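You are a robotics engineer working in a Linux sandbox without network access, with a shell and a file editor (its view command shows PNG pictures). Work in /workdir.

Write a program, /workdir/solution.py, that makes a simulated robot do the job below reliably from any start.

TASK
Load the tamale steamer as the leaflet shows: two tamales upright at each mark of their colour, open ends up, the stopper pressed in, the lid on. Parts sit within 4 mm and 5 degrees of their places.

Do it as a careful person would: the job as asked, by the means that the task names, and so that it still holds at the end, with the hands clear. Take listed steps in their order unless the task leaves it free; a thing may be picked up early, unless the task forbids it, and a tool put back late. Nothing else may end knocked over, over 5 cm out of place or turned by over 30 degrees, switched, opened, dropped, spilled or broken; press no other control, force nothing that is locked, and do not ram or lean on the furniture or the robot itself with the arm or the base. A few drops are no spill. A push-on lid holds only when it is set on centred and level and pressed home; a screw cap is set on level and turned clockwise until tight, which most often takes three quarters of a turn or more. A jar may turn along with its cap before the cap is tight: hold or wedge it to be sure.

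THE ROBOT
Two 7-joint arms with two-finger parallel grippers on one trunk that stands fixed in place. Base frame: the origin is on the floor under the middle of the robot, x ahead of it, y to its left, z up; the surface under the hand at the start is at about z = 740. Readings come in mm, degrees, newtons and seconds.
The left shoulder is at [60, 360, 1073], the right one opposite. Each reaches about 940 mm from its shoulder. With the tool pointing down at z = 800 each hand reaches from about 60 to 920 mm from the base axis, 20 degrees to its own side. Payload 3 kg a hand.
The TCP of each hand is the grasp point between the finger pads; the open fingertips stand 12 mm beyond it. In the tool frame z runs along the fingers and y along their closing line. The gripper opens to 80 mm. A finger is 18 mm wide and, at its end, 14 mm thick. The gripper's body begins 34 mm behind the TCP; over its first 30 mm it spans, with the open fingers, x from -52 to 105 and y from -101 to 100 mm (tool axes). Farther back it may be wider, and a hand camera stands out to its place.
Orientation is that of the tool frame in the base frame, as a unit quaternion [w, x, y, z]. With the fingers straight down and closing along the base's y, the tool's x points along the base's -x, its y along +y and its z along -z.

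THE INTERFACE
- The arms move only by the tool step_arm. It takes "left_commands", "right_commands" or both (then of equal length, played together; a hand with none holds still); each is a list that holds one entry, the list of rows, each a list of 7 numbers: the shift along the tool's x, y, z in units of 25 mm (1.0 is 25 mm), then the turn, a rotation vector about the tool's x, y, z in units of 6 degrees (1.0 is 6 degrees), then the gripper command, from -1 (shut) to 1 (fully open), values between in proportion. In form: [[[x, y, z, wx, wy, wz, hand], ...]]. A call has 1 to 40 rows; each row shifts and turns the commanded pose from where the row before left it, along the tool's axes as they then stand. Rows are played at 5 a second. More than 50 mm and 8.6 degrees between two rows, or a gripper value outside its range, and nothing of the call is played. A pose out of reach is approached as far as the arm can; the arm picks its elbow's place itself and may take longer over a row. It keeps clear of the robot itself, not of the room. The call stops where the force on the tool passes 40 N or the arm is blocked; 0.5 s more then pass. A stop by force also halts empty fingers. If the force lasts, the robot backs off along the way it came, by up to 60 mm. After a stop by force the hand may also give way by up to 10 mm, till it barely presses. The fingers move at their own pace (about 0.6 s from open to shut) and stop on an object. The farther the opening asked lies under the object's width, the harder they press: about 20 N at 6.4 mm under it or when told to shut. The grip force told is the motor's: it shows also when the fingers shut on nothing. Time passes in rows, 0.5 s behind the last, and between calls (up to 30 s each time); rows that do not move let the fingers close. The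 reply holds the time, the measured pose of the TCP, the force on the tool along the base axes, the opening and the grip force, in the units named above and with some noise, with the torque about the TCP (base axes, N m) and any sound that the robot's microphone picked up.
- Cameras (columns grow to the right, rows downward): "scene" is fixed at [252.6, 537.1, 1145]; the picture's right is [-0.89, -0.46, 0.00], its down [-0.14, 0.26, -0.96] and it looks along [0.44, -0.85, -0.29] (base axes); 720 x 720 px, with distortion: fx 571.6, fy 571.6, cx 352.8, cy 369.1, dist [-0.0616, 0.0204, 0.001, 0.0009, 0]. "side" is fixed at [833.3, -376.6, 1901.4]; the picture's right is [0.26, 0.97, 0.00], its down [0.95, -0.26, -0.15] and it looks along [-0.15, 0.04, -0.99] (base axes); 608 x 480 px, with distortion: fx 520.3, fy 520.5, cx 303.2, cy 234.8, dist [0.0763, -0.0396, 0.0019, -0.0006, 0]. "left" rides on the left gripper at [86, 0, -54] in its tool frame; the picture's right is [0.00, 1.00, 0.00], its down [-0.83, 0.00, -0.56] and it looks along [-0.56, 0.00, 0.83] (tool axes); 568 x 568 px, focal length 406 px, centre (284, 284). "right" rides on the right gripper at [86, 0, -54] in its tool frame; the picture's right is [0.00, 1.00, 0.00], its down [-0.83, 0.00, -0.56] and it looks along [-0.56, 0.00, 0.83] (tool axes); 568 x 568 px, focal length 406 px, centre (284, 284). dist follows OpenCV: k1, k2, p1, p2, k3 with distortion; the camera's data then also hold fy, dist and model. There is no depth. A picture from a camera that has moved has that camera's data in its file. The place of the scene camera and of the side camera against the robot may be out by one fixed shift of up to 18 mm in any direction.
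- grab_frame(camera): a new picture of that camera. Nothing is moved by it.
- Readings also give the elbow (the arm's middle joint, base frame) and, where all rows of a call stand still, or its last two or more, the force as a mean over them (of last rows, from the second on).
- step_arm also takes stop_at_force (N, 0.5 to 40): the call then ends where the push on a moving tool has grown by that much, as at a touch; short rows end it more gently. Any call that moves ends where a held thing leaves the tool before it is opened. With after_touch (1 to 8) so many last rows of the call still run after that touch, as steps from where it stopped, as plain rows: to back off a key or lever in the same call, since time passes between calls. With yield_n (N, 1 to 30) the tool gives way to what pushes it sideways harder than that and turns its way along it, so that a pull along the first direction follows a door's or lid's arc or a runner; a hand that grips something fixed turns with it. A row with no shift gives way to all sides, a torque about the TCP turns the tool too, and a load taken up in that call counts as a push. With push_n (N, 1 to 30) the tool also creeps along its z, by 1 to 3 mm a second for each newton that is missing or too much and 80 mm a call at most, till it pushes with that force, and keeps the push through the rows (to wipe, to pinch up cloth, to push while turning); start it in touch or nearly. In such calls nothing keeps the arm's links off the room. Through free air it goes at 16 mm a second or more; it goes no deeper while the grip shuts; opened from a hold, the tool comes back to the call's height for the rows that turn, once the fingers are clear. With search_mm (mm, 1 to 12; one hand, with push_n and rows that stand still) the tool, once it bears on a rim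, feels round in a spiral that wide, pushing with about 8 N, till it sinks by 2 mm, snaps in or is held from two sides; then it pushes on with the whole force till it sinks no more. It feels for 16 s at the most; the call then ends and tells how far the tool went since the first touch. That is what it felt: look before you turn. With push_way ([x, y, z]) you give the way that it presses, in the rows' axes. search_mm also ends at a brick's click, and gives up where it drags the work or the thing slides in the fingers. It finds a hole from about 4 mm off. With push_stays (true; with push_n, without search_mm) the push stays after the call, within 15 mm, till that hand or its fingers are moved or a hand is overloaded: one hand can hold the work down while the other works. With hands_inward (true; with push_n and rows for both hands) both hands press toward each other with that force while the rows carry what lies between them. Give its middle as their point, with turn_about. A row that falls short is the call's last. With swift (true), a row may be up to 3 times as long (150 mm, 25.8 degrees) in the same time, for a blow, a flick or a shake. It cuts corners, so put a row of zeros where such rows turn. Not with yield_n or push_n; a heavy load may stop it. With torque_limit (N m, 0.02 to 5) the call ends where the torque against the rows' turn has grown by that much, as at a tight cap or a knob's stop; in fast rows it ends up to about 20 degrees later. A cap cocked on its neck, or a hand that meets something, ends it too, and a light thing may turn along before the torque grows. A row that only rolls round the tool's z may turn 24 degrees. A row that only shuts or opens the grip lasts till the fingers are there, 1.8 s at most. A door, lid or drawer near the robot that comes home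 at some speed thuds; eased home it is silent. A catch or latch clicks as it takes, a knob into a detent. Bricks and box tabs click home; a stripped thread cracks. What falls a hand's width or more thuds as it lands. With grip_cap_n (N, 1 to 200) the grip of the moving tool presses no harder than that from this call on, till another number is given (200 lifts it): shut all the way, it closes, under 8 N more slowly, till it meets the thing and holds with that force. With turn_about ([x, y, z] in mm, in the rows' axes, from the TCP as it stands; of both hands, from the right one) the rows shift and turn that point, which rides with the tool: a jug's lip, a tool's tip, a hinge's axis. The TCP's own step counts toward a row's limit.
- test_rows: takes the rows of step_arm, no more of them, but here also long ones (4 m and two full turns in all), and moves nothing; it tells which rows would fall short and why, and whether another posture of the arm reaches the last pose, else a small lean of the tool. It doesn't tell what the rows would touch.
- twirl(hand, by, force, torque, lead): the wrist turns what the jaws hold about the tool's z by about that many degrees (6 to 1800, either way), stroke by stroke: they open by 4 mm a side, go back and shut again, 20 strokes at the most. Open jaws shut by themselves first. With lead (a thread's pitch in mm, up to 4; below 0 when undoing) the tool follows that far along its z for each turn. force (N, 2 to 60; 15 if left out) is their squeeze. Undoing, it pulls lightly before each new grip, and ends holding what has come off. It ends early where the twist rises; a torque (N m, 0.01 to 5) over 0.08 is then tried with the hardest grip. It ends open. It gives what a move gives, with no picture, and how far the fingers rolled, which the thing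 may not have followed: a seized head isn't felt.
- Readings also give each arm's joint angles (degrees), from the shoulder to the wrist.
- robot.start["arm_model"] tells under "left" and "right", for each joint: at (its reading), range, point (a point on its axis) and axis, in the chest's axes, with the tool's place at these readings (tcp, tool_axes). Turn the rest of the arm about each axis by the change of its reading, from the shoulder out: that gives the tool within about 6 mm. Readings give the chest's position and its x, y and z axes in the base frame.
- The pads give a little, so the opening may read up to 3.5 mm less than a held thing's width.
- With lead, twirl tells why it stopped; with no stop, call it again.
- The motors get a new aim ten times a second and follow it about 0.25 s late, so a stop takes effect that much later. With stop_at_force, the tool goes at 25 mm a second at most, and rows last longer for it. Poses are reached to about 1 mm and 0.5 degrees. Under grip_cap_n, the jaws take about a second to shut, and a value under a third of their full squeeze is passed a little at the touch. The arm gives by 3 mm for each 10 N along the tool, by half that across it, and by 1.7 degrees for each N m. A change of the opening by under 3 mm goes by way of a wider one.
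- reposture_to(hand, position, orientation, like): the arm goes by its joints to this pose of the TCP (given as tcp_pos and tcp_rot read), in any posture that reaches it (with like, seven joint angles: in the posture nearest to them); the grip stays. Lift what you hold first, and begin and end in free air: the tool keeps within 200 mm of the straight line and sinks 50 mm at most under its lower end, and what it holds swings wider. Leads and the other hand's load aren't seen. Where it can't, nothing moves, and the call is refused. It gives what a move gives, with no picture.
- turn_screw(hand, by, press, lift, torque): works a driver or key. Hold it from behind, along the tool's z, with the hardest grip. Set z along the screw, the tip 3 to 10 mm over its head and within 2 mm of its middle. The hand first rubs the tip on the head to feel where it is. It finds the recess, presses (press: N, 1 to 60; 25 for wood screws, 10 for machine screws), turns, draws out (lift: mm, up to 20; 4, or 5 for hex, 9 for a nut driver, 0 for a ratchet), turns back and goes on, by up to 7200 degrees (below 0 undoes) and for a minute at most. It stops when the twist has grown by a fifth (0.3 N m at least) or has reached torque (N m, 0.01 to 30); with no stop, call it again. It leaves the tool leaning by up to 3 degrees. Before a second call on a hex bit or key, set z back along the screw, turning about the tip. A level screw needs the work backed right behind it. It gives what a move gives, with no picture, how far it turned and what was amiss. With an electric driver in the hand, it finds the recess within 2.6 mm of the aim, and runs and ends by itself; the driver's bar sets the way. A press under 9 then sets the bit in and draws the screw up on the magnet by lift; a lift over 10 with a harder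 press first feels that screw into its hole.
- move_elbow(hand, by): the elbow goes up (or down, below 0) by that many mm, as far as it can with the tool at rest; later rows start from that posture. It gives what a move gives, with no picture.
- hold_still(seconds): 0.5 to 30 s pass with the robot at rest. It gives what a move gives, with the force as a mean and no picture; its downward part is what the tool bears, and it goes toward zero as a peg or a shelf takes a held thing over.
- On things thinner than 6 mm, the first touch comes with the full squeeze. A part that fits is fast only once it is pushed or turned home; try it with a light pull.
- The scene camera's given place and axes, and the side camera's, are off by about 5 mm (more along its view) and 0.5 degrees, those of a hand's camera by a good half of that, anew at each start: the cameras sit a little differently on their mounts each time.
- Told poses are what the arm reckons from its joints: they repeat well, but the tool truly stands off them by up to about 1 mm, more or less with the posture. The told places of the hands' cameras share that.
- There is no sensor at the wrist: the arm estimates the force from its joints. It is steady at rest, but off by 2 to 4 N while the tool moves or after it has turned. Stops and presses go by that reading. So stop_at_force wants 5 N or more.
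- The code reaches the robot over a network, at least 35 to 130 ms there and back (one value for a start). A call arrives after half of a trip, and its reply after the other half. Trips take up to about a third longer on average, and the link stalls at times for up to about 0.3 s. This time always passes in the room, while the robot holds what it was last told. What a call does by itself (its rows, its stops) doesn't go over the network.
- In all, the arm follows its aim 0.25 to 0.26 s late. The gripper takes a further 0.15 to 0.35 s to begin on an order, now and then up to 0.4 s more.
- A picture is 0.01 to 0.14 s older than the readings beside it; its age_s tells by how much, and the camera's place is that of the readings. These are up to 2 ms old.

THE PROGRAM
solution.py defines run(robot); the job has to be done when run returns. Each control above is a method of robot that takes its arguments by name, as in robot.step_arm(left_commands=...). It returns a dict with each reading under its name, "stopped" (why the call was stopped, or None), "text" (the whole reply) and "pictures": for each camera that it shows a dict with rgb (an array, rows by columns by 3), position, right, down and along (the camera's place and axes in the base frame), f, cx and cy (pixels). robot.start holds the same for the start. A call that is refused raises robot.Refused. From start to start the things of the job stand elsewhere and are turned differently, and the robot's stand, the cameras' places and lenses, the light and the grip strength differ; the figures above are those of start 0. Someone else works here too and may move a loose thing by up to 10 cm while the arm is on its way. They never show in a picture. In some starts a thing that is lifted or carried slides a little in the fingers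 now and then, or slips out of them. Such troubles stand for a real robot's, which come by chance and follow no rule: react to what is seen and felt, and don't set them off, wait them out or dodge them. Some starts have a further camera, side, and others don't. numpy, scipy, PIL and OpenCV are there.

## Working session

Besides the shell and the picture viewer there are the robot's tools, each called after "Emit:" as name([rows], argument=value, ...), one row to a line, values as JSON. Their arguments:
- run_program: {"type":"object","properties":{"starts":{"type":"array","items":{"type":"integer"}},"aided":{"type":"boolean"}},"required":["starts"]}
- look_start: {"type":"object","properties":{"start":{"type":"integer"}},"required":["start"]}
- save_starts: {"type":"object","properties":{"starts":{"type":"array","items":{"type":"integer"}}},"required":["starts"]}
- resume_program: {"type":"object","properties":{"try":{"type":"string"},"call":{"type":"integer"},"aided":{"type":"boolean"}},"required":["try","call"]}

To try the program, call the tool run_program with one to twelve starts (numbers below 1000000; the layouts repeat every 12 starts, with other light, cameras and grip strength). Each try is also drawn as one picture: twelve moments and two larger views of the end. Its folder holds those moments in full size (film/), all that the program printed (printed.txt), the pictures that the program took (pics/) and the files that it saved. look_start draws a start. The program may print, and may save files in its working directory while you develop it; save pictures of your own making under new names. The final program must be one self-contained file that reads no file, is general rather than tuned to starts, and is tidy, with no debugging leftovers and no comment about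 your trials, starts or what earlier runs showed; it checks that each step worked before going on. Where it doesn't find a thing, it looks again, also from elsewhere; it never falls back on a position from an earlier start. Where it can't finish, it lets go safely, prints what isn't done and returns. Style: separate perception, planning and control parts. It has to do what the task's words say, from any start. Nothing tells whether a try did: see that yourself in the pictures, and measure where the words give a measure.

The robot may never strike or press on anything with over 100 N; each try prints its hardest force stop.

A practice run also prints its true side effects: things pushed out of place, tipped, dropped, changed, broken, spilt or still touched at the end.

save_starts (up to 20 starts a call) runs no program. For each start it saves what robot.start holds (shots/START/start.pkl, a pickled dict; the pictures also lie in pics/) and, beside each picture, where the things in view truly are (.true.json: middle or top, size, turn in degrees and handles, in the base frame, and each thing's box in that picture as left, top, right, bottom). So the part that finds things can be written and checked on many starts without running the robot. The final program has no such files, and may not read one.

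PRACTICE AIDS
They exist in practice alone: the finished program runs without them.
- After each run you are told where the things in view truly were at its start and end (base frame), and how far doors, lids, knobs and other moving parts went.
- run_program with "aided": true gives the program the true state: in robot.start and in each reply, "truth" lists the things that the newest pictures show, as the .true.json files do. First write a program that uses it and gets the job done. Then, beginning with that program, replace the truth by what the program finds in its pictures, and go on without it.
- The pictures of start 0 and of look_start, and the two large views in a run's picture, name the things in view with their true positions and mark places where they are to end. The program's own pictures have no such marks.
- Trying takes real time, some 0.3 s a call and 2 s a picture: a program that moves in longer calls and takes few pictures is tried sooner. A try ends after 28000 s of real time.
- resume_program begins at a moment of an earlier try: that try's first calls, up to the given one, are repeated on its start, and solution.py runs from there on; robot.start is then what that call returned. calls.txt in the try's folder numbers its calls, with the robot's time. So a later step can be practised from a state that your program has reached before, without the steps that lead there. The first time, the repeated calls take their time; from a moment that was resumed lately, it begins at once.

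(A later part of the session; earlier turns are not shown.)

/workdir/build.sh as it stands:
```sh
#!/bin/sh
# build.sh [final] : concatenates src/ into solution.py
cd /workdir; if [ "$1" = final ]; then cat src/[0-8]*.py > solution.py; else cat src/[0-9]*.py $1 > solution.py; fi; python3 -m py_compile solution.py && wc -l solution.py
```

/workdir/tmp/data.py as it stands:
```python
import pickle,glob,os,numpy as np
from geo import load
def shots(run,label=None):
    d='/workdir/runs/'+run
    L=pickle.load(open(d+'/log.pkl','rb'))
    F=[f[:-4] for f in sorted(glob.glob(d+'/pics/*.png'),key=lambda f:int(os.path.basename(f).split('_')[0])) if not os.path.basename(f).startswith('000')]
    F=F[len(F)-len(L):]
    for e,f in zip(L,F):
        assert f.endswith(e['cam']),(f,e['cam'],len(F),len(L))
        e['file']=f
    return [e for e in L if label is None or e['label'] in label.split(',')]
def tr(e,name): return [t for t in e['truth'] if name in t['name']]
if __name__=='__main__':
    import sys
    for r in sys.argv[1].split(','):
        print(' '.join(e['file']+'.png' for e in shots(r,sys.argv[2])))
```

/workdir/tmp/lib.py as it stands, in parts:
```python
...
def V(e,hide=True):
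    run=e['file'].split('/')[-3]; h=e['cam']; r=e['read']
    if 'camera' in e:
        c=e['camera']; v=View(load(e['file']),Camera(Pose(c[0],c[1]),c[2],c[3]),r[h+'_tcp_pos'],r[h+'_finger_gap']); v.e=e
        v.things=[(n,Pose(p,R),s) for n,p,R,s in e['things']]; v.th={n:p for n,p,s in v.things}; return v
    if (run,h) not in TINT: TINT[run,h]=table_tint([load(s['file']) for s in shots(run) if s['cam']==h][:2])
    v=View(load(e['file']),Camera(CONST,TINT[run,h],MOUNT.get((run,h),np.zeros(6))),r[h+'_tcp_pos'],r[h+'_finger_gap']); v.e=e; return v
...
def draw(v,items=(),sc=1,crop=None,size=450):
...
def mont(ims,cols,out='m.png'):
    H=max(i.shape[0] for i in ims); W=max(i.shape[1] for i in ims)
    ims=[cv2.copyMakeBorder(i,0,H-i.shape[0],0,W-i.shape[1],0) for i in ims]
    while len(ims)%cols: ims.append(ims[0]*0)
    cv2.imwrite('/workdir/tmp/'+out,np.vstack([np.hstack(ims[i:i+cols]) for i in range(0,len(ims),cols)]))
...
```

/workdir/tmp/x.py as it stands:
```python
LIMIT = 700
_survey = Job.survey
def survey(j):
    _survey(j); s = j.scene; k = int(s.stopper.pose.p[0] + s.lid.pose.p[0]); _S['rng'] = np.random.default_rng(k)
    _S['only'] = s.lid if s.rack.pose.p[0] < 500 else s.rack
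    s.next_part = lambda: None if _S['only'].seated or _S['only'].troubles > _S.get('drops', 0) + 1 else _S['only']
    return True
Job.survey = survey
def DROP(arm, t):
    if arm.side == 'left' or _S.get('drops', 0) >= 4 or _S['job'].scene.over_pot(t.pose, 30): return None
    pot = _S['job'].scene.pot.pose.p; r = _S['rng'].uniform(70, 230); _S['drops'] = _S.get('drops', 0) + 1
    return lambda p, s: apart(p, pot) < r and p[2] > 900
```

```bash
cd /workdir; cat src/70_job.py
```

```text
# ======================================================================================
# Looking
# ======================================================================================

SURE = {"stopper": 0.75, "disc": 0.7, "tamale": 0.66, "divider": 0.66}
VIEW_DISTANCE = {"stopper": 200, "disc": 310, "tamale": 220, "divider": 270}
# How a held part may shift and turn between the pads, in the hand's axes.
SLIDE, SLIDE_ALONG = vec(5, 1, 5, 1, 6, 1), vec(0, 0, 5, 0, 0, 0)

# How a seated part is looked for, how much of its outline must show, and how high it may seem.
Check = namedtuple("Check", "spread reach support height")
CHECKS = {"stopper": Check(vec(3, 3, 5, 0, 0, 0), 14, 0.5, 4), "disc": Check(vec(5, 5, 8, 5, 5, 0), 10, 0.55, 11),
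          "divider": Check(vec(3, 3, 3, 0, 0, 3), 6, 0.55, 4), "tamale": Check(vec(5, 5, 0, 0, 0, 6), 9, 0.6, 4)}


class Lookout:
    """Points the hand cameras at the things and keeps their poses up to date."""

    def __init__(self, scene, arms):
        self.scene, self.arms, self.pot = scene, arms, scene.pot
        self.marks, self.pot_in_doubt = {}, False

    def look(self, side, hand, for_loose_parts=False):
        self.arms[OTHER[side]].park()
        view = self.arms[side].look(hand)
        if for_loose_parts and self.pot.pose:
            view.hide_behind(self.scene.distances_from_steamer)
        return view

    def survey(self):
        scene = self.scene
        self.find_dividers()
        views = [self.look("right", hand) for hand in SEARCH_POSES["right"][:3]]
        self.pot.pose = find_pot(views[1]) or self.search(self.pot)
        scene.tray.part, scene.tray.pose = find_tray(views[0]) or (None, None)
        scene.leaflet.pose = scene.tray.pose and leaflet_behind(scene.tray)
        for thing in scene.tamales:
            thing.pose = self.pick_out(thing, views[0])
        for thing in (scene.stopper, scene.rack, scene.lid):
            thing.pose = self.pick_out(thing, views[2]) or self.pick_out(thing, views[1])
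        self.calibrate()

    def find_dividers(self):
        wide, narrow = self.scene.wide, self.scene.narrow
        self.arms["left"].park()
        for hand in SEARCH_POSES["left"]:
            view = self.look("left", hand)
            for thing in (narrow, wide):
                thing.pose = thing.pose or self.pick_out(thing, view)
            if narrow.pose and wide.pose:
                middle = at_height((narrow.pose.p + wide.pose.p) / 2, TABLE)
                self.scene.holder.pose = upright(middle, narrow.pose.yaw)
                return

    def calibrate(self):
        """Views of the empty pot from several sides fix its place and the right camera's mount."""
        above = at_height(self.pot.pose.p, 1025)
        views = [self.look("right", Pose(above - heading(yaw) * back, tool_axes(yaw)))
                 for yaw, back in ((160, 20), (80, 20), (0, 50))]
        found = fit(views, POT.shape + POT_FILLER + POT_FLOOR, self.pot.pose,
                    vec(30, 30, 2, 0, 0, 30), 12, calibrate=True)
        if found.support < 0.6:
            raise Trouble("the pot's outline doesn't match the pictures")
        right = self.arms["right"]
        self.pot.pose, right.camera = found.pose, right.camera._replace(mount=views[0].mount)
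        self.marks = dict(zip((GREEN_TAMALE.name, CORN_TAMALE.name), read_marks(views, found.pose)))

    def pick_out(self, thing, view):
        """The thing's pose in a picture, leaving aside others of its kind that are known."""
        if thing is self.pot:
            return find_pot(view, thing.pose)
        if thing.part.name not in view.finds:
            view.finds[thing.part.name] = find_all(thing.part, view, SURE[thing.part.kind])
        twins = [twin.pose.p for twin in self.scene.twins(thing) if twin.pose]
        poses = [pose for _, pose in view.finds[thing.part.name]
                 if all(apart(pose.p, twin) > 25 for twin in twins)]
        if thing.pose and twins:
            poses.sort(key=lambda pose: apart(pose.p, thing.pose.p))
        return poses[0] if poses else None

    def search(self, thing):
        """Looks over the table for a thing, beginning where it was last seen."""
        for side in nearer_hand_first(thing):
            hands = SEARCH_POSES[side]
            for hand in sorted(hands, key=lambda h: apart(h.p, thing.pose.p)) if thing.pose else hands:
                found = self.pick_out(thing, self.look(side, hand, thing is not self.pot))
                if found:
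                    return found
        raise Trouble(f"the {thing.part.name} is nowhere to be seen")

    def search_round(self, thing):
        """Looks from three sides round the place where a part was last seen; it may lie askew."""
        views = []
        for yaw in (60, -20, 140):
            views.append(self.close_view(thing, around(yaw, 20), 100))
            self.follow_neighbours(thing, views[-1], 220)
            if found := self.pick_out(thing, views[-1]):
                return found
        score, pose = self.make_out_askew(thing, views, 200)
        return pose if score > SURE[thing.part.kind] - 0.1 else None

    def make_out_askew(self, thing, views, radius):
        """Confidence and pose of a part that rests on the table or on other things, at any angle."""
        distances = partial(self.scene.distances, ignore=thing, hollow=True)
        finds = [refine(thing.part, views, guess, spread=ANY_POSE)
                 for guess in guess_any_pose(thing.part, views, thing.pose.p, radius, distances)]
        if thing.part.top and self.scene.over_pot(thing.pose, radius):
            finds += find_in_pot(thing.part, views, self.pot.pose, distances)
        if thing.part.kind == "divider":
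            finds = [find for find in finds if shows_its_face(find[1], views)]
        return surest(find for find in finds if self.scene.could_rest(thing, find[1]))

    def make_out(self, thing, views, pose):
        """Confidence and pose of a part near a pose, leaving that level only for good reason."""
        deep = thing.part.top and self.scene.over_pot(pose) and pose.tilt < 40 and pose.p[2] < TABLE + 100
        part = as_seen_in_pot(thing.part) if deep else thing.part
        if deep and pose.tilt < 5:
            pose = upright(at_height(pose.p, TABLE + TAMALE_SEAT[2]), pose.yaw)
        as_before = refine(part, views, pose)
        free = refine(part, views, as_before[1], 5, ANY_POSE)
        askew = abs(wrap(pose.tilt, 90)) > 2
        return free if len(views) > 1 and free[0] > as_before[0] + (0 if askew else 0.08) else as_before

    def close_view(self, thing, yaws, farther=0):
        """A picture of the place where a thing is thought to be, by a hand that gets there."""
        levels = (130, 190) if self.scene.over_pot(thing.pose, 15) else (15, 52)
        target = at_height(thing.pose.p, TABLE + np.clip(thing.pose.p[2] - TABLE, *levels))
        for side in nearer_hand_first(thing):
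            distance = VIEW_DISTANCE[thing.part.kind] + farther * (levels[0] < 100)
            if hand := self.arms[side].planner.viewpoint(thing, target, distance, yaws):
                return self.look(side, hand, True)
        raise Trouble("neither hand gets a view of it")

    def locate(self, thing):
        """Takes close looks at a part from two sides, following it if it has moved."""
        sure = SURE[thing.part.kind]
        for attempt in range(4):
            expected = thing.pose = thing.pose or self.search(thing)
            first, second = viewing_yaws(thing)
            view = self.close_view(thing, around(first, 30)[:7])
            score, pose = self.make_out(thing, [view], expected)
            pose = pose if score > sure - 0.15 * (attempt > 0) else self.pick_out(thing, view)
            thing.pose = pose or expected
            if pose and apart(pose.p, expected.p) > 40 and attempt == 0:
                continue
            if pose:
                yaws = [yaw for yaw in around(second, 30) if abs(wrap(yaw - hand_yaw(view.hand))) > 35]
                views = [self.close_view(thing, yaws), view]
                score, pose = self.make_out(thing, views, pose)
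                if score < sure:
                    score, pose = surest([(score, pose), self.make_out_askew(thing, views, 60)])
                if score > sure - 0.08:
                    thing.pose = pose
                    self.follow_neighbours(thing, views[0], 130)
                    return views
            thing.pose = self.search_round(thing) or self.search(thing)
        raise Trouble("it can't be made out")

    def follow_neighbours(self, thing, view, radius):
        """Updates the loose parts round a thing that aren't seen where they were."""
        for other in self.scene.parts:
            if other is thing or other.seated or not other.pose or apart(other.pose.p, thing.pose.p) > radius:
                continue
            there = fit([view], other.part.shape, other.pose, ON_SURFACE / 15, 4)
            if there.seen > 0.8 and there.support < 0.5:
                other.pose = self.pick_out(other, view) or other.pose

    def look_into_pot(self):
        """A picture from straight above the pot; notes if it or a tamale in it has shifted."""
        distance = 425 if self.arms["right"].thing else 355
        for _ in range(3):
            view = self.look("right", aim_camera(self.pot.pose.p, distance, tool_axes(120, -30), 4.3))
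            before, seen = self.pot.pose, find_pot(view, self.pot.pose)
            self.pot.pose = seen or self.search(self.pot)
            for thing in self.scene.parts:
                if thing.seated:
                    thing.pose = self.pot.pose * before.inverse() * thing.pose
            if seen and apart(seen.p, before.p) < 15:
                self.pot_in_doubt = False
                for tamale in self.scene.tamales:
                    if tamale.seated:
                        self.judge(tamale, view)
                return view
        raise Trouble("the pot can't be made out")

    def confirm_pot(self, view, shape, support, spread=vec(3, 3, 1, 0, 0, 0)):
        """The pot's pose as this picture has it, which must agree with what is known."""
        found = fit([view], shape, self.pot.pose, spread, 10)
        if found.support < support or norm(found.pose.p - self.pot.pose.p) > 5.5:
            self.pot_in_doubt = True
            raise Trouble("the pot isn't where it was")
        return found.pose

    def view_from_the_side(self):
        """The left camera's picture of what hangs over the pot, registered on the pot's rim."""
        target, right = self.pot.pose.p + Z * (POT_HEIGHT + 45), self.arms["right"]
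        view = self.arms["left"].look(aim_camera(target, 340, tool_axes(-68, 44), 3))
        view.eye += self.pot.pose.p - self.confirm_pot(view, POT.shape, 0.3, vec(5, 5, 5, 0, 0, 0)).p
        view.hide_hand(right.pose, right.gap)
        return view

    def measure_grip(self, arm, views, least=0.45, spread=SLIDE):
        """Finds how the held thing really sits in the fingers."""
        found = max((fit(views, arm.thing.part.shape, arm.pose * arm.grip, spread, reach, arm.pose)
                     for reach in (8, 24)), key=lambda f: f.support)
        if found.support < least:
            raise Trouble(f"the {arm.thing.part.name} can't be made out in the hand")
        arm.thing.pose, arm.grip = found.pose, arm.pose.inverse() * found.pose

    def inspect(self, thing):
        """Looks whether a part is in its place."""
        seat = self.scene.seat_of(thing)
        if thing.part is STOPPER:
            view = self.look("right", seat * Pose((-45, 0, 56), tool_axes(0, 35)))
        elif thing.part is LID:
            view = self.look("right", aim_camera(seat.p, 290, tool_axes(60), 8))
        else:
            view = self.look_into_pot()
        self.judge(thing, view)

    def judge(self, thing, view):
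        seat, check = self.scene.seat_of(thing), CHECKS[thing.part.kind]
        found = fit([view], thing.part.top or thing.part.shape, seat, check.spread, check.reach)
        shows = found.support * knob_share(thing.part, [view], found.pose) > check.support
        thing.seated = thing.snapped or (shows and found.pose.p[2] - seat.p[2] < check.height
                                         and alike(found.pose.at_height(seat.p[2]), seat, 3.7, 4.5))
        if shows:
            thing.pose = found.pose
        return found


# ======================================================================================
# The job
# ======================================================================================

MOST_TROUBLES, MOST_MOVES = 9, 30


class Job:
    """The leaflet's steps, each checked by sight and repeated if it went wrong."""

    def __init__(self, robot):
        self.mishaps, self.scene, readings = (Trouble, robot.Refused), Scene(), dict(robot.start)
        self.arms = {side: Arm(robot, side, readings, self.scene) for side in OTHER}
        self.left, self.right = self.arms["left"], self.arms["right"]
        self.planners = {side: arm.planner for side, arm in self.arms.items()}
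        self.lookout = Lookout(self.scene, self.arms)

    def survey(self):
        for _ in range(3):
            try:
                self.lookout.survey()
                return True
            except self.mishaps as trouble:
                print(f"Looking round: {trouble}.")
                self.make_safe()
        return False

    def load_all(self):
        while (thing := self.scene.next_part()) and thing.troubles < MOST_TROUBLES and thing.moves < MOST_MOVES:
            try:
                thing.moves += 1
                self.load(thing)
            except self.mishaps as trouble:
                print(f"Loading the {thing.part.name}: {trouble}.")
                thing.troubles += 1
                self.make_safe(keep_divider=True)

    def load(self, thing):
        """Brings a part one move nearer to its place, or into it."""
        thing.seat = thing.seat or self.free_seat(thing)
        if thing not in (self.left.thing, self.right.thing):
            self.take(thing)
        if self.left.thing:
            self.hand_over()
        if self.right.thing:
            if self.lookout.pot_in_doubt:
                self.lookout.look_into_pot()
            {"stopper": self.press_in, "tamale": self.stand_in_pot}.get(thing.part.kind, self.lower_into_pot)()
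            self.lookout.inspect(thing)
            if not thing.seated:
                raise Trouble("it doesn't sit in its place")

    def free_seat(self, thing):
        taken = [twin.seat.p for twin in self.scene.twins(thing) if twin.seat]
        return next(seat for seat in tamale_seats(self.lookout.marks[thing.part.name])
                    if all(apart(seat.p, other) > 1 for other in taken))

    def make_safe(self, keep_divider=False):
        """Sets down what the hands hold and takes them clear."""
        for arm, _ in product((self.left, self.right), range(2)):
            with suppress(*self.mishaps):
                in_pot = self.scene.over_pot(arm.pose)
                if arm.thing is None and arm.opening == 0:
                    arm.release(4 if in_pot else 16)
                if arm.pose.p[2] < 1000:
                    arm.rise(1015 - arm.pose.p[2] if in_pot else 50, stride=12)
                if arm.thing and not (keep_divider and arm.thing.part.kind == "divider"):
                    self.set_down(arm, nearest_rest(arm.thing.pose))
                arm.park()

    # ---- Getting a part into the hand --------------------------------------------------

    def take(self, thing):
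        """Grips a part and keeps it if it is ready for loading; else sets it down more handily."""
        scene, lookout = self.scene, self.lookout
        if self.right.twisted():
            self.right.park()
        if thing.moves > 1 and scene.over_pot(thing.pose, 95):
            lookout.pot_in_doubt = True
            with suppress(Trouble):
                lookout.inspect(thing)
            if thing.seated:
                return
        lookout.locate(thing)
        from_pot = scene.over_pot(thing.pose, 10)
        if lookout.pot_in_doubt and not from_pot:
            lookout.look_into_pot()
        move, grasp = choose_move(self.planners, thing)
        if move is None:
            self.drag(thing)
            return
        self.pick(self.arms[move.side], thing, grasp)
        lookout.pot_in_doubt = from_pot
        if move.tilt is not READY:
            self.set_down(self.arms[move.side], move.tilt)
        elif thing.part.kind != "divider" and (from_pot or scene.amiss(thing)):
            self.set_down(self.arms[move.side], 0)

    def reach_down(self, arm, grasp):
        """Brings the fingers down to a grasp, feeling for anything in their way."""
        self.arms[OTHER[arm.side]].park()
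        arm.opening = grasp.opening
        arm.travel(grasp.hand + Z * 45)
        if arm.feel(grasp.hand, 8) > 3:
            raise Trouble("the fingers met something on their way down")
        arm.settle(grasp.hand)
        if grasp.probe:
            arm.feel(grasp.hand - Z * grasp.probe, 6, stride=1)

    def pick(self, arm, thing, grasp):
        arm.planner.failed.append(grasp.hand)
        self.reach_down(arm, grasp)
        arm.close_on(thing, grasp.widths)
        arm.planner.failed.clear()
        arm.rise(max(50, 1030 - arm.pose.p[2]) if self.scene.over_pot(thing.pose) else 50, stride=15)

    def set_down(self, arm, tilt):
        """Rests the held thing on a free spot of the table, its axis at the given tilt if it can."""
        tried = []
        for hand in choose_resting_places(self.planners, arm.side, arm.thing, arm.grip, tilt):
            if any(apart(hand.p, spot) < 70 for spot in tried):
                continue
            arm.travel(hand + Z * 35)
            if arm.feel(hand + Z * 8, 7) < 5 or len(tried) == 2:
                arm.feel(hand - Z * 8, 5, stride=2)
                arm.release(12 if arm.thing.part.kind == "divider" else 30)
                arm.withdraw(45, 45)
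                return
            tried.append(hand.p)
            arm.rise(50)
        raise Trouble("there is no room to set it down")

    def drag(self, thing):
        """Draws a thing that no hand can grip into the open, with shut fingertips on its top."""
        side, grasp, shift = choose_drag(self.planners, self.scene, thing)
        if side is None or self.scene.over_pot(thing.pose):
            raise Trouble("it lies where no hand can grip it")
        arm = self.arms[side]
        self.reach_down(arm, grasp)
        stroke = np.concatenate([arm.pose.R.T @ unit(shift) * 4, np.zeros(3)])
        arm.play([STILL] * 5 + [stroke] * round(norm(shift) / 4 + 1), push_n=8,
                 push_way=(-arm.pose.R[2]).tolist())
        arm.withdraw(35, 35)

    def hand_over(self):
        """The left hand presents a divider, and the right hand takes it by its top edge."""
        left, right, thing = self.left, self.right, self.left.thing
        left.grip = max((left.grip, left.grip.turned(Z * 180)), key=lambda grip: grip.R[2] @ (X - Y))
        by_its_end = left.gap < PLATE_WIDTHS[1]
        meeting, grip = END_HANDOVER if by_its_end else FLAT_HANDOVER
        left.travel(meeting * left.grip.inverse(), rest=2)
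        if by_its_end:
            view = right.look(aim_camera(meeting.apply(X * 25), 280, tool_axes(meeting.yaw + 108, 20)))
            view.hide_hand(left.pose, left.gap)
            self.lookout.measure_grip(left, [view], 0.6)
        hand, right.opening = thing.pose * grip, 30.0
        right.move(*right.planner.line(right.pose, hand * Pose((60, 0, -35))), hand * Pose(Z * -25))
        if right.feel(hand, 8) > 3:
            raise Trouble("the fingers met its edge")
        right.settle(hand)
        right.close_on(thing, PLATE_WIDTHS)
        left.release(30 if by_its_end else 14)
        left.withdraw(90, 10)

    # ---- Putting the held part in its place --------------------------------------------

    def press_in(self):
        """Sets the stopper into the filler and presses until it snaps home."""
        arm, pot = self.right, self.scene.pot.pose
        thing, outward = arm.thing, -pot.R[:, 0]
        hands = [seating_pose(pot.apply(thing.seat.p), arm.grip, pot.yaw + swing) for swing in (0, 15, -15, 28, -28)]
        hand = next((hand for hand in hands if arm.planner.model.solve(hand)), hands[0])
        arm.travel(hand + outward * 60 + Z * 45)
        arm.move(hand + outward * 8 + Z * 26, rest=2)
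        view = arm.look()
        self.lookout.measure_grip(arm, [view], spread=SLIDE * vec(1, 1, 1, 0, 0, 0))
        seat = self.lookout.confirm_pot(view, POT_FILLER, 0.5).apply(thing.seat.p)
        hand = seating_pose(seat, arm.grip, hand_yaw(hand))
        arm.move(hand + Z * 17, rest=1)
        arm.settle(hand + Z * 17)
        try:
            for force in (11, 21, 31):
                arm.feel(hand - Z * 15, force, stride=1.5)
                thing.snapped = "snap" in arm.readings["text"]
                if thing.snapped:
                    break
                arm.settle(hand.at_height(arm.pose.p[2] + 1))
        finally:
            arm.release(14)
        arm.move(hand + outward * 45 + Z * 45)

    def lower_into_pot(self):
        """Lowers the rack, a divider or the lid as far as the hand can follow, and lets go."""
        arm, thing = self.right, self.right.thing
        seat, rim = self.scene.seat_of(thing), self.scene.pot.pose.p[2] + POT_HEIGHT
        yaw = seat.yaw + 55 * (thing.part.kind == "disc")
        above = Z * (rim + 22 - seat.p[2] - thing.skin[:, 2].min())
        for _ in range(3):
            arm.travel(seating_pose(seat.p, arm.grip, yaw) + above, rest=2)
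            self.lookout.measure_grip(arm, [self.lookout.view_from_the_side(), arm.look()], 0.35)
            hand = seating_pose(seat.p, arm.grip, yaw)
            arm.move(hand + above - Z * 14, stride=8, rest=1)
            arm.settle(hand + above - Z * 14)
            if thing.part is LID:
                short = arm.feel(hand - Z * 16, 18, stride=1.5) - 16
            else:
                short = arm.feel(hand + Z * (rim + 3.5 - hand.apply(PALM)[:, 2].min()), 7, stride=4)
            if short < 3:
                arm.release(14)
                arm.rise(30, stride=8)
                arm.rise(50)
                return
            arm.move(hand + above, stride=10)
        raise Trouble("it catches on the pot")

    def stand_in_pot(self):
        """Lowers a tamale at its mark until it stands on the rack."""
        arm = self.right
        seat = self.scene.pot.pose * with_finger_room(arm.thing.seat)
        yaw = 90 + wrap(seat.yaw - 90, 180)
        for _ in range(2):
            view = arm.look(seating_pose(seat.p, arm.grip, yaw) + Z * 145)
            self.lookout.measure_grip(arm, [view], 0.3, SLIDE_ALONG)
            self.lookout.confirm_pot(view.without(arm.thing.pose.apply(arm.thing.skin)), POT.shape, 0.4)
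            hand = seating_pose(seat.p, arm.grip, yaw)
            arm.move(hand + Z * 114, stride=12, rest=1)
            arm.settle(hand + Z * 114)
            if arm.feel(hand + Z * 8, 7) < 2:
                break
            arm.move(hand + Z * 145, stride=10)
        else:
            raise Trouble("something is in its way")
        arm.settle(hand + Z * 8)
        arm.feel(hand - Z * 5, 5, stride=1.5)
        arm.settle(hand.at_height(arm.pose.p[2] + 0.7))
        arm.release(3.6)
        arm.move(hand + Z * 34, stride=6)
        arm.rise(50)


def run(robot):
    job = Job(robot)
    if job.survey():
        job.load_all()
    job.make_safe()
    undone = [thing.part.name for thing in job.scene.parts if not thing.seated]
    print(f"Not in place: {', '.join(undone)}." if undone else "The steamer is loaded.")
```

```bash
cd /workdir; ./build.sh tmp/x.py; cat tmp/p.sh; cat tmp/lib.py; cat tmp/ed.py; cat tmp/x_inj.py; nproc
```

```text
2041 solution.py
#!/bin/sh
# p.sh RUN [grep pattern] [width] [max lines]
for d in /workdir/runs/$1*; do echo "== $d"; grep -v '^$' $d/printed.txt | grep -v "\['hardest press" | grep -E "${2:-.}" | cut -c1-${3:-200} | head -${4:-70}; done
import glob,json,pickle,os,sys
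for _f in sorted(glob.glob('/workdir/src/[0-8]*.py')): exec(compile(open(_f).read(),_f,'exec'))
np.set_printoptions(precision=2,suppress=True,linewidth=170)
from data import shots,tr
from geo import load,grid
def q2R(q): return Rotation.from_quat([*q[1:],q[0]]).as_matrix()
MOUNT={}; TINT={}
if os.path.exists('/workdir/tmp/mounts.pkl'): MOUNT=pickle.load(open('/workdir/tmp/mounts.pkl','rb'))
CONST=Pose([86,0,-54],turn(turn_vector(np.array([[0,-.826,-.5636],[1,0,0],[0,-.5636,.826]]))))
def V(e,hide=True):
    run=e['file'].split('/')[-3]; h=e['cam']; r=e['read']
    if 'camera' in e:
        c=e['camera']; v=View(load(e['file']),Camera(Pose(c[0],c[1]),c[2],c[3]),r[h+'_tcp_pos'],r[h+'_finger_gap']); v.e=e
        v.things=[(n,Pose(p,R),s) for n,p,R,s in e['things']]; v.th={n:p for n,p,s in v.things}; return v
    if (run,h) not in TINT: TINT[run,h]=table_tint([load(s['file']) for s in shots(run) if s['cam']==h][:2])
    v=View(load(e['file']),Camera(CONST,TINT[run,h],MOUNT.get((run,h),np.zeros(6))),r[h+'_tcp_pos'],r[h+'_finger_gap']); v.e=e; return v
def views(run,label,hide=True): return [V(e,hide) for e in shots(run,label)]
def draw(v,items=(),sc=1,crop=None,size=450):
    im=v.rgb[...,::-1].astype(np.uint8).copy(); o=np.zeros(2)
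    edge=v.clear^ndimage.binary_erosion(v.clear); im[edge]=(255,255,0)
    if crop:
        px=np.vstack([v.project(p.apply(q.corners)) for s,p in items for q in s]).clip(0,567); c=(px.max(0)+px.min(0))/2; w=(px.max(0)-px.min(0)).max()+24; o=c-w/2; sc=size/w
    else: size=int(568*sc)
    im=cv2.warpAffine(im,np.array([[sc,0,-o[0]*sc],[0,sc,-o[1]*sc]]),(size,size),flags=cv2.INTER_CUBIC)
    for s,p in items:
        P,n,off,st,_=match_outline(v,s,p,2.5)
        for u,g in zip((v.project(P)-o)*sc,(abs(off)<1.3)&(st>.02)): cv2.circle(im,(int(u[0]*8),int(u[1]*8)),6,(0,255,0) if g else (255,0,255),-1,cv2.LINE_AA,3)
    return im
def ortho(v,pose,x0,y0,w,h,s,step=10):
    A,B=np.meshgrid(x0+np.arange(int(w*s))/s,y0+np.arange(int(h*s))/s)
    uv=v.project(pose.apply(np.stack([A,B,0*A],-1))).astype(np.float32)
    return grid(cv2.remap(v.rgb,uv,None,cv2.INTER_CUBIC).clip(0,255).astype(np.uint8)[...,::-1].copy(),s,x0,y0,step)
def mont(ims,cols,out='m.png'):
    H=max(i.shape[0] for i in ims); W=max(i.shape[1] for i in ims)
    ims=[cv2.copyMakeBorder(i,0,H-i.shape[0],0,W-i.shape[1],0) for i in ims]
    while len(ims)%cols: ims.append(ims[0]*0)
    cv2.imwrite('/workdir/tmp/'+out,np.vstack([np.hstack(ims[i:i+cols]) for i in range(0,len(ims),cols)]))
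RUNS=['007_start0','008_start14','008_start21']
from scipy.optimize import least_squares
def sdist(v,corners,px):
    H=cv2.convexHull(v.project(corners).astype(np.float32),returnPoints=False)[:,0]; H=v.project(corners)[H]
    d=np.roll(H,-1,0)-H; L=np.hypot(*d.T); k=L>1e-3; n=d[k][:,::-1]*[1,-1]/L[k,None]
    return ((px[:,None]-H[k][None])*n).sum(2).max(1)
def tune(make,x,sig,samples,rounds=(6,4,3,2.5)):
    # samples: list of [views,pose,spread]; make(x,view)->shape
    x=np.array(x,float); x0=x.copy(); sig=np.broadcast_to(np.array(sig,float),x.shape)
    for w in rounds:
        obs=[]
        for s in samples:
            o=[]
            for v in s[0]:
                sh=make(x,v); keep=v.clear.copy()
                for i,pc in enumerate(sh):
                    P,n,off,st,_=match_outline(v,[pc],s[1],w); k=st>.02
                    if k.any(): o.append((v,i,(v.project(P)+n*off[:,None])[k]))
                    if pc.hides: v.hide(s[1].apply(pc.corners))
                v.clear=keep
            obs.append(o)
        def res(x,s,o,d):
            pose=Pose(s[1].p+d[:3],turn(d[3:])@s[1].R); sh={id(v):make(x,v) for v in s[0]}
            return np.concatenate([sdist(v,pose.apply(sh[id(v)][i].corners),px) for v,i,px in o])
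        n=len(x); N=n+6*len(samples); Js=[];rs=[]
        for k,(s,o) in enumerate(zip(samples,obs)):
            r=res(x,s,o,np.zeros(6)); J=np.zeros((len(r),N))
            for i in range(n): J[:,i]=(res(x+np.eye(n)[i]*.02,s,o,np.zeros(6))-r)/.02*sig[i]
            for i in range(6):
                if s[2][i]: J[:,n+6*k+i]=(res(x,s,o,np.eye(6)[i]*.02)-r)/.02*s[2][i]
            Js.append(J); rs.append(r)
        J=np.vstack(Js); r=np.concatenate(rs); d=np.zeros(N); pr=np.concatenate([(x-x0)/sig,np.zeros(N-n)])
        for t in (1,.5,.3,.25,.25):
            Wt=J.T/(1+((r+J@d)/(w*t))**2)**2*.1; d=-np.linalg.solve(Wt@J+np.eye(N),Wt@r+pr)
        x=x+d[:n]*sig
        for k,s in enumerate(samples):
            e=d[n+6*k:n+6*k+6]*s[2]; s[1]=Pose(s[1].p+e[:3],turn(e[3:])@s[1].R)
    print('tuned',x.round(2).tolist(),'med',np.median(abs(r+J@d)).round(2)); return x
import glob
def sub(old,new,count=1):
    hits=[f for f in sorted(glob.glob('/workdir/src/*.py')) if old in open(f).read()]
    assert len(hits)==1,(hits,old[:70])
    s=open(hits[0]).read(); assert count==0 or s.count(old)==count,(s.count(old),old[:70]); open(hits[0],'w').write(s.replace(old,new))
def redef(name,new,indent=''):
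    import re
    pat=re.compile(r'^'+indent+r'def '+name+r'\(.*?(?=^\n+(?:'+('    |' if indent else '')+r')\S|^\n*\Z)',re.S|re.M)
    hits=[f for f in sorted(glob.glob('/workdir/src/[0-8]*.py')) if pat.search(open(f).read())]
    assert len(hits)==1,(hits,name)
    s=open(hits[0]).read(); assert len(pat.findall(s))==1,name
    open(hits[0],'w').write(pat.sub(lambda m:new.strip('\n')+'\n' if new.strip() else '',s))
SEED=2; RATE=dict(stopper=.6,disc=.3,divider=.35,tamale=.3)

LIMIT = 3300
def DROP(arm, t):
    _rng = _S.setdefault('rng', np.random.default_rng(SEED + int(_S['job'].scene.lid.pose.p[0]) if _S['job'].scene.lid.pose else SEED))
    pot = _S['job'].scene.pot.pose.p; k = t.part.kind; u = _rng.uniform()
    if t.troubles > 1 or _rng.uniform() > RATE[k]: return None
    if k == 'tamale' and nearest_rest(t.pose) == 0: return lambda p, s: apart(p, pot) < 55 + 90 * u and p[2] > 900
    if k == 'tamale' and t.pose.p[1] > -350: return None
    return lambda p, s: s > 40 + 330 * u
2
```

Emit:
run_program(starts=[2,6,4,5], aided=true)

```text
start 2: the program ran to its end; ended at 243 s after 106 calls; force stops 0; side effects: none; picture: runs/024_start2/film.png
truly, at the start (base frame, mm): steaming rack middle [459.0, -214.0, 769.0], turned 179.0 degrees; wide divider middle [617.0, 116.0, 788.0], turned -36.0 degrees; narrow divider middle [645.0, 155.0, 788.0], turned -36.0 degrees; banana leaf tamale middle [539.0, -436.0, 760.0], turned -92.0 degrees; banana leaf tamale middle [663.0, -518.0, 760.0], turned -96.0 degrees; corn husk tamale middle [534.0, -506.0, 760.0], turned -93.0 degrees; corn husk tamale middle [524.0, -645.0, 760.0], turned -95.0 degrees; banana leaf tamale middle [529.0, -574.0, 760.0], turned -92.0 degrees; banana leaf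 tamale middle [653.0, -656.0, 760.0], turned -96.0 degrees; corn husk tamale middle [669.0, -446.0, 760.0], turned -93.0 degrees; corn husk tamale middle [659.0, -586.0, 760.0], turned -95.0 degrees; steamer lid middle [852.0, -1.0, 766.0], turned -89.0 degrees; filler stopper middle [551.0, -51.0, 754.0], turned 46.0 degrees; divider holder middle [631.0, 136.0, 751.0], turned -36.0 degrees; steamer pot middle [747.0, -240.0, 820.0], turned -90.0 degrees; tamale tray middle [595.0, -546.0, 746.0], turned -94.0 degrees
truly, at the end (base frame, mm): steaming rack middle [459.0, -214.0, 769.0], turned 179.0 degrees; wide divider middle [536.0, 184.0, 788.0], turned -43.0 degrees; narrow divider middle [616.0, 173.0, 788.0], turned -43.0 degrees; banana leaf tamale middle [539.0, -436.0, 760.0], turned -92.0 degrees; banana leaf tamale middle [663.0, -518.0, 760.0], turned -96.0 degrees; corn husk tamale middle [534.0, -506.0, 760.0], turned -93.0 degrees; corn husk tamale middle [524.0, -645.0, 760.0], turned -95.0 degrees; banana leaf tamale middle [529.0, -574.0, 760.0], turned -92.0 degrees; banana leaf tamale middle [653.0, -656.0, 760.0], turned -96.0 degrees; corn husk tamale middle [669.0, -446.0, 760.0], turned -93.0 degrees; corn husk tamale middle [659.0, -586.0, 760.0], turned -95.0 degrees; steamer lid middle [678.0, -208.0, 844.0], turned -96.0 degrees; filler stopper middle [551.0, -51.0, 754.0], turned 46.0 degrees; corn hopper middle [650.0, 370.0, 767.0], turned -90.0 degrees; tamale tray middle [595.0, -546.0, 746.0], turned -94.0 degrees

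start 6: the program ran to its end; ended at 194 s after 95 calls; force stops 0; side effects: none; picture: runs/024_start6/film.png
truly, at the start (base frame, mm): steaming rack middle [441.0, -23.0, 769.0], turned 9.0 degrees; wide divider middle [777.0, 141.0, 788.0], turned -5.0 degrees; narrow divider middle [781.0, 189.0, 788.0], turned -5.0 degrees; banana leaf tamale middle [621.0, -455.0, 760.0], turned -115.0 degrees; banana leaf tamale middle [704.0, -578.0, 760.0], turned -119.0 degrees; corn husk tamale middle [590.0, -517.0, 760.0], turned -116.0 degrees; corn husk tamale middle [526.0, -642.0, 760.0], turned -118.0 degrees; banana leaf tamale middle [559.0, -578.0, 760.0], turned -115.0 degrees; banana leaf tamale middle [642.0, -701.0, 760.0], turned -119.0 degrees; corn husk tamale middle [737.0, -514.0, 760.0], turned -116.0 degrees; corn husk tamale middle [674.0, -639.0, 760.0], turned -118.0 degrees; steamer lid middle [833.0, 1.0, 766.0], turned -88.0 degrees; filler stopper middle [549.0, -209.0, 754.0], turned 165.0 degrees; tamale tray middle [631.0, -578.0, 746.0], turned -117.0 degrees; steamer pot middle [747.0, -240.0, 820.0], turned -90.0 degrees
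truly, at the end (base frame, mm): steaming rack middle [441.0, -23.0, 769.0], turned 9.0 degrees; wide divider middle [777.0, 141.0, 788.0], turned -5.0 degrees; narrow divider middle [781.0, 189.0, 788.0], turned -5.0 degrees; banana leaf tamale middle [621.0, -455.0, 760.0], turned -115.0 degrees; banana leaf tamale middle [704.0, -578.0, 760.0], turned -119.0 degrees; corn husk tamale middle [590.0, -517.0, 760.0], turned -116.0 degrees; corn husk tamale middle [526.0, -642.0, 760.0], turned -118.0 degrees; banana leaf tamale middle [559.0, -578.0, 760.0], turned -115.0 degrees; banana leaf tamale middle [642.0, -701.0, 760.0], turned -119.0 degrees; corn husk tamale middle [737.0, -514.0, 760.0], turned -116.0 degrees; corn husk tamale middle [674.0, -639.0, 760.0], turned -118.0 degrees; steamer lid middle [544.0, 16.0, 767.0], turned 138.0 degrees; filler stopper middle [549.0, -209.0, 754.0], turned 165.0 degrees; crank nut middle [545.0, 380.0, 748.0], turned -90.0 degrees; mill crank middle [547.0, 493.0, 777.0], turned -87.0 degrees; corn hopper middle [650.0, 370.0, 767.0], turned -90.0 degrees

start 4: the program ran to its end; ended at 294 s after 140 calls; force stops 0; side effects: none; picture: runs/024_start4/film.png
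truly, at the start (base frame, mm): steaming rack middle [655.0, -5.0, 769.0], turned -90.0 degrees; wide divider middle [708.0, 138.0, 788.0], turned 16.0 degrees; narrow divider middle [695.0, 185.0, 788.0], turned 16.0 degrees; banana leaf tamale middle [595.0, -448.0, 760.0], turned -103.0 degrees; banana leaf tamale middle [702.0, -552.0, 760.0], turned -107.0 degrees; corn husk tamale middle [577.0, -516.0, 760.0], turned -104.0 degrees; corn husk tamale middle [542.0, -651.0, 760.0], turned -106.0 degrees; banana leaf tamale middle [560.0, -582.0, 760.0], turned -103.0 degrees; banana leaf tamale middle [667.0, -685.0, 760.0], turned -107.0 degrees; corn husk tamale middle [721.0, -482.0, 760.0], turned -104.0 degrees; corn husk tamale middle [685.0, -618.0, 760.0], turned -106.0 degrees; steamer lid middle [891.0, -18.0, 766.0], turned -89.0 degrees; filler stopper middle [584.0, -160.0, 754.0], turned 157.0 degrees; tamale tray middle [630.0, -566.0, 746.0], turned -105.0 degrees; divider holder middle [701.0, 161.0, 751.0], turned 16.0 degrees
truly, at the end (base frame, mm): steaming rack middle [767.0, -243.0, 773.0], turned 134.0 degrees; wide divider middle [708.0, 138.0, 788.0], turned 16.0 degrees; narrow divider middle [695.0, 185.0, 788.0], turned 16.0 degrees; banana leaf tamale middle [595.0, -448.0, 760.0], turned -103.0 degrees; banana leaf tamale middle [702.0, -552.0, 760.0], turned -107.0 degrees; corn husk tamale middle [577.0, -516.0, 760.0], turned -104.0 degrees; corn husk tamale middle [542.0, -651.0, 760.0], turned -106.0 degrees; banana leaf tamale middle [560.0, -582.0, 760.0], turned -103.0 degrees; banana leaf tamale middle [667.0, -685.0, 760.0], turned -107.0 degrees; corn husk tamale middle [721.0, -482.0, 760.0], turned -104.0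 degrees; corn husk tamale middle [685.0, -618.0, 760.0], turned -106.0 degrees; steamer lid middle [891.0, -18.0, 766.0], turned -89.0 degrees; filler stopper middle [584.0, -160.0, 754.0], turned 157.0 degrees; crank nut middle [545.0, 380.0, 748.0], turned -90.0 degrees; mill crank middle [547.0, 493.0, 777.0], turned -87.0 degrees; corn hopper middle [650.0, 370.0, 767.0], turned -90.0 degrees

start 5: the program ran to its end; ended at 200 s after 99 calls; force stops 0; side effects: none; picture: runs/024_start5/film.png
truly, at the start (base frame, mm): steaming rack middle [538.0, 71.0, 769.0], turned 43.0 degrees; wide divider middle [785.0, 145.0, 788.0], turned -1.0 degrees; narrow divider middle [786.0, 193.0, 788.0], turned -1.0 degrees; banana leaf tamale middle [611.0, -485.0, 760.0], turned -85.0 degrees; banana leaf tamale middle [745.0, -552.0, 760.0], turned -89.0 degrees; corn husk tamale middle [615.0, -555.0, 760.0], turned -86.0 degrees; corn husk tamale middle [621.0, -694.0, 760.0], turned -88.0 degrees; banana leaf tamale middle [618.0, -623.0, 760.0], turned -85.0 degrees; banana leaf tamale middle [751.0, -689.0, 760.0], turned -89.0 degrees; corn husk tamale middle [741.0, -480.0, 760.0], turned -86.0 degrees; corn husk tamale middle [748.0, -620.0, 760.0], turned -88.0 degrees; steamer lid middle [881.0, -14.0, 766.0], turned -92.0 degrees; filler stopper middle [545.0, -223.0, 754.0], turned 56.0 degrees; tamale tray middle [680.0, -587.0, 746.0], turned -87.0 degrees; cone strainer middle [160.0, -645.0, 765.0], turned -180.0 degrees
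truly, at the end (base frame, mm): steaming rack middle [578.0, 12.0, 769.0], turned 4.0 degrees; wide divider middle [785.0, 145.0, 788.0], turned -1.0 degrees; narrow divider middle [786.0, 193.0, 788.0], turned -1.0 degrees; banana leaf tamale middle [611.0, -485.0, 760.0], turned -85.0 degrees; banana leaf tamale middle [745.0, -552.0, 760.0], turned -89.0 degrees; corn husk tamale middle [615.0, -555.0, 760.0], turned -86.0 degrees; corn husk tamale middle [621.0, -694.0, 760.0], turned -88.0 degrees; banana leaf tamale middle [618.0, -623.0, 760.0], turned -85.0 degrees; banana leaf tamale middle [751.0, -689.0, 760.0], turned -89.0 degrees; corn husk tamale middle [741.0, -480.0, 760.0], turned -86.0 degrees; corn husk tamale middle [748.0, -620.0, 760.0], turned -88.0 degrees; steamer lid middle [881.0, -14.0, 766.0], turned -92.0 degrees; filler stopper middle [545.0, -223.0, 754.0], turned 56.0 degrees; crank nut middle [545.0, 380.0, 748.0], turned -90.0 degrees; mill crank middle [547.0, 493.0, 777.0], turned -87.0 degrees; corn hopper middle [650.0, 370.0, 767.0], turned -90.0 degrees
```

```bash
cd /workdir; tmp/p.sh 024 . 190 45
```

```text
== /workdir/runs/024_start2
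  [17 33] pot [ 765.2 -239.8  741.3] 0.0 [ 1.8 -1.3  0.8  0.  -0.1 -0.2] dict_values([[135, 315], [45, 225]]) []
  [17 33] STEP lid 12 
Loading the lid: the fingers closed to 0 mm, not on the lid.
  [34 69] locate lid [936.  -34.8 766.1] yaw -0 tilt 0.0 err [0.  0.2 0.1] (-90.0 0) score 0.91
  [34 69] drag lid [936.  -34.8 766.1] yaw -0 tilt 0.0 err [0.  0.2 0.1] (-90.0 0)
  [48 118] locate lid [845.    1.4 766.8] yaw 1 tilt 0.0 err [-0.   0.4  0.8] (-83.0 0) score 1.00
  [65 157] locate lid [437.8  18.5 766.3] yaw 7 tilt 0.3 err [-0.2  0.5  0.3] (-79.0 0) score 0.99
  [71 169] FAKE DROP [765.1, -239.3, 970.2]
Loading the lid: it slipped out of the right hand.
  [76 177] judge lid False [ 1.7 -1.6 -1.2] [-1.1 -0.1 -0. ] sup 0.27 pot [ 765.2 -239.8  741.3] 0.0  0.3 ERR [42.1  4.  87.6] (-96.0 74)
  [84 193] askew 200 0.31 (array([ 681.4, -209.8,  844.4]), 107)
  [84 193] search lid
Loading the lid: the lid is nowhere to be seen.
Not in place: stopper, rack, wide divider, narrow divider, banana leaf tamale, banana leaf tamale, banana leaf tamale, banana leaf tamale, corn husk tamale, corn husk tamale, corn husk tamal
== /workdir/runs/024_start4
  [17 34] pot [ 765.2 -240.   740.9] -0.0 [ 0.3 -0.9  1.5  0.1  0.1  0.4] dict_values([[135, 315], [45, 225]]) []
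  [17 34] STEP rack 1 
Loading the rack: it slipped out of the right hand.
  [36 65] locate rack [656.3  -5.5 769.4] yaw -2 tilt 0.0 err [ 0.3 -0.5  0.4] (-90.0 0) score 0.99
Loading the rack: it slipped out of the right hand.
  [49 88] locate rack [659.   -7.6 769.3] yaw 0 tilt 0.0 err [ 1.  -0.6  0.3] (-90.0 0) score 1.00
  [58 102] FAKE DROP [733.6, -173.7, 987.6]
Loading the rack: it slipped out of the right hand.
  [63 112] judge rack False [ 0.4 -0.5  6.3] [ 0. -0.  0.] sup 0.90 pot [ 765.  -239.1  740.7] -0.1  0.2 ERR [ 12.1 -55.   99.5] (-107.0 57)
  [71 129] askew 200 0.91 (array([720.9, -91.6, 808.6]), 57)
  [75 145] locate rack [702.8 -75.8 823.8] yaw 44 tilt 56.8 err [ 0.8 -0.8 -0.2] (-107.0 57) score 0.98
  [84 161] FAKE DROP [764.6, -238.3, 981.2]
Loading the rack: it slipped out of the right hand.
  [89 170] judge rack False [0.2 0.1 6.2] [-0. -0. -0.] sup 0.90 pot [ 767.3 -242.9  740.8] -0.3  0.2 ERR [302.4 185.9 157.9] (126.0 0)
  [97 188] askew 200 0.30 (array([875. , -17.9, 801.4]), 174)
  [97 188] search rack
  [109 221] locate rack [ 440.2 -375.6  769.5] yaw -2 tilt 0.0 err [ 0.2 -0.6  0.5] (126.0 0) score 1.00
  [109 221] drag rack [ 440.2 -375.6  769.5] yaw -2 tilt 0.0 err [ 0.2 -0.6  0.5] (126.0 0)
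  [119 254] locate rack [ 447.7 -354.6  769.7] yaw 1 tilt 0.0 err [ 0.7 -0.6  0.7] (125.0 0) score 0.95
  [129 271] grip rack [ 767.3 -242.6  952.8] yaw 11 tilt 0.3 err [0.3 0.4 0.8] (134.0 0) [-0.5 -0.  57.4] sup 0.87
  [139 290] judge rack True [ 0.7 -0.4  6.4] [-0.2 -1.   0. ] sup 0.86 pot [ 767.2 -242.8  740.9] -0.3  1.0 ERR [ 0.4 -0.2  7.2] (134.0 0)
Not in place: stopper, wide divider, narrow divider, banana leaf tamale, banana leaf tamale, banana leaf tamale, banana leaf tamale, corn husk tamale, corn husk tamale, corn husk tamale, cor
== /workdir/runs/024_start5
  [17 32] pot [ 765.2 -239.9  740.8] 0.2 [-0.2  0.4 -0.6  0.1  0.3 -0. ] dict_values([[135, 315], [45, 225]]) []
  [17 32] STEP rack 1 
  [26 51] FAKE DROP [763.9, -240.4, 989.9]
Loading the rack: it slipped out of the right hand.
  [31 60] judge rack False [-0.1 -0.1  6.6] [-0.6 -0.3 -0. ] sup 0.88 pot [ 765.  -239.9  740.4] 0.2  0.1 ERR [ 152.6 -206.6  172.2] (4.0 180)
  [47 96] askew 200 0.04 (array([578. ,  11.6, 756.5]), 6)
  [47 96] search rack
Loading the rack: the rack is nowhere to be seen.
  [77 157] askew 200 0.03 (array([580. ,  12. , 753.4]), 7)
  [77 157] search rack
Loading the rack: the rack is nowhere to be seen.
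Not in place: stopper, rack, wide divider, narrow divider, banana leaf tamale, banana leaf tamale, banana leaf tamale, banana leaf tamale, corn husk tamale, corn husk tamale, corn husk tamal
== /workdir/runs/024_start6
  [17 32] pot [ 765.7 -239.7  741.5] 0.1 [ 3.8 -1.3 -1.3  0.1  0.2 -0.1] dict_values([[135, 315], [45, 225]]) []
  [17 32] STEP lid 12 
  [42 82] askew 200 0.00 (array([548.5,  16.8, 798.6]), 172)
  [42 82] search lid
Loading the lid: the lid is nowhere to be seen.
  [72 145] askew 200 0.00 (array([545.4,  16.4, 774.6]), 8)
  [72 145] search lid
Loading the lid: the lid is nowhere to be seen.
Not in place: stopper, rack, wide divider, narrow divider, banana leaf tamale, banana leaf tamale, banana leaf tamale, banana leaf tamale, corn husk tamale, corn husk tamale, corn husk tamal
```

```bash
cd /workdir/tmp; cat t6.py | head -30; cat > a.py <<'E'
from lib import *
S=shots('024_start6')
for i,e in enumerate(S[:24]): print(i,e['label'],e['cam'],e['n'],[ (t['centre'],t['tilt']) for t in e['truth'] or [] if 'lid' in t['name']])
ims=[draw(V(e),sc=.8) for e in S[9:15]]
mont(ims,3)
E
python3 a.py
```

```text
from lib import *
import time
NM={'stopper':STOPPER,'rack':RACK,'lid':LID,'wide':WIDE_DIVIDER,'narrow':NARROW_DIVIDER,'banana':GREEN_TAMALE,'corn husk':CORN_TAMALE}
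def scene_of(e):
    sc=Scene(); sc.tray.part=Part('tray','fixture','blue',[],[Solid(*s) for s in e['tray'] or []])
    for t,(p,s,t.seated,t.troubles) in zip(sc.things,e['full']): t.pose,t.seat=p and Pose(*p),s and Pose(*s)
    return sc
if __name__=='__main__':
  ims=[]
  for run in sys.argv[1].split(','):
    vs=views(run,'dataset')
    for i in range(0,len(vs),3):
        W=vs[i:i+3]; x=W[0].e['target']; part=next(p for k,p in NM.items() if k in x['name']); sc=scene_of(W[0].e)
        if part is STOPPER: continue
        t0=time.time(); me=min((t for t in sc.parts if t.pose and t.part is part),key=lambda t:norm(t.pose.p-x['centre']))
        for t in sc.tamales:
            if t.pose and t is not me and np.allclose(t.pose.R,np.eye(3)): y=min((y for v in W for y in v.e['truth']),key=lambda y:norm(y['centre']-t.pose.p)); t.pose=lying(y['centre'],y['yaw']+90) if y['tilt']>45 else upright(y['centre'],y['yaw'])
        for v in W: v.hide_behind(lambda P:np.min([t.distances(P,True) for t in sc.things if t is sc.pot or t.seated],0))
        t1=time.time(); G=guess_any_pose(part,W,vec(*x['centre'])+vec(50,-40,0),170,lambda P:sc.distances(P,me,True)); t2=time.time()
        twins=[t for t in sc.parts if t.pose and norm(t.pose.p-x['centre'])>2]
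        R=[refine(part,W,g,spread=ANY_POSE) for g in G]; s,p=surest(R)
        print(x['name'][:8],x['centre'],x['yaw'],x['tilt'],'-> %.2f'%s,(p.p-x['centre']).round(1),round(p.yaw),round(p.tilt),'| %.1f %.1f %.1f s'%(t1-t0,t2-t1,time.time()-t2),[round(s,2) for s,_ in R])
        ims.append(draw(W[1],[(part.shape,p)],sc=.55))
  mont(ims,4)
0 find_dividers left 4 [([833.0, 1.0, 766.0], 0)]
1 survey right 7 [([833.0, 1.0, 766.0], 0)]
2 survey right 9 [([833.0, 1.0, 766.0], 0)]
3 survey right 11 [([833.0, 1.0, 766.0], 0)]
4 calibrate right 13 [([833.0, 1.0, 766.0], 0)]
5 calibrate right 15 [([833.0, 1.0, 766.0], 0)]
6 calibrate right 17 [([833.0, 1.0, 766.0], 0)]
7 close_view right 19 [([833.0, 1.0, 766.0], 0)]
8 close_view right 21 [([833.0, 1.0, 766.0], 0)]
9 close_view left 36 [([544.0, 16.0, 767.0], 172)]
10 close_view left 38 [([544.0, 16.0, 767.0], 172)]
11 close_view left 40 [([544.0, 16.0, 767.0], 172)]
12 close_view left 42 [([544.0, 16.0, 767.0], 172)]
13 search left 44 [([544.0, 16.0, 767.0], 172)]
14 search left 46 [([544.0, 16.0, 767.0], 172)]
15 search left 48 [([544.0, 16.0, 767.0], 172)]
16 search left 50 [([544.0, 16.0, 767.0], 172)]
17 search right 53 [([544.0, 16.0, 767.0], 172)]
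18 search right 55 [([544.0, 16.0, 767.0], 172)]
19 search right 57 [([544.0, 16.0, 767.0], 172)]
20 search right 59 [([544.0, 16.0, 767.0], 172)]
21 search right 61 [([544.0, 16.0, 767.0], 172)]
22 search right 63 [([544.0, 16.0, 767.0], 172)]
23 close_view left 66 [([544.0, 16.0, 767.0], 172)]
```

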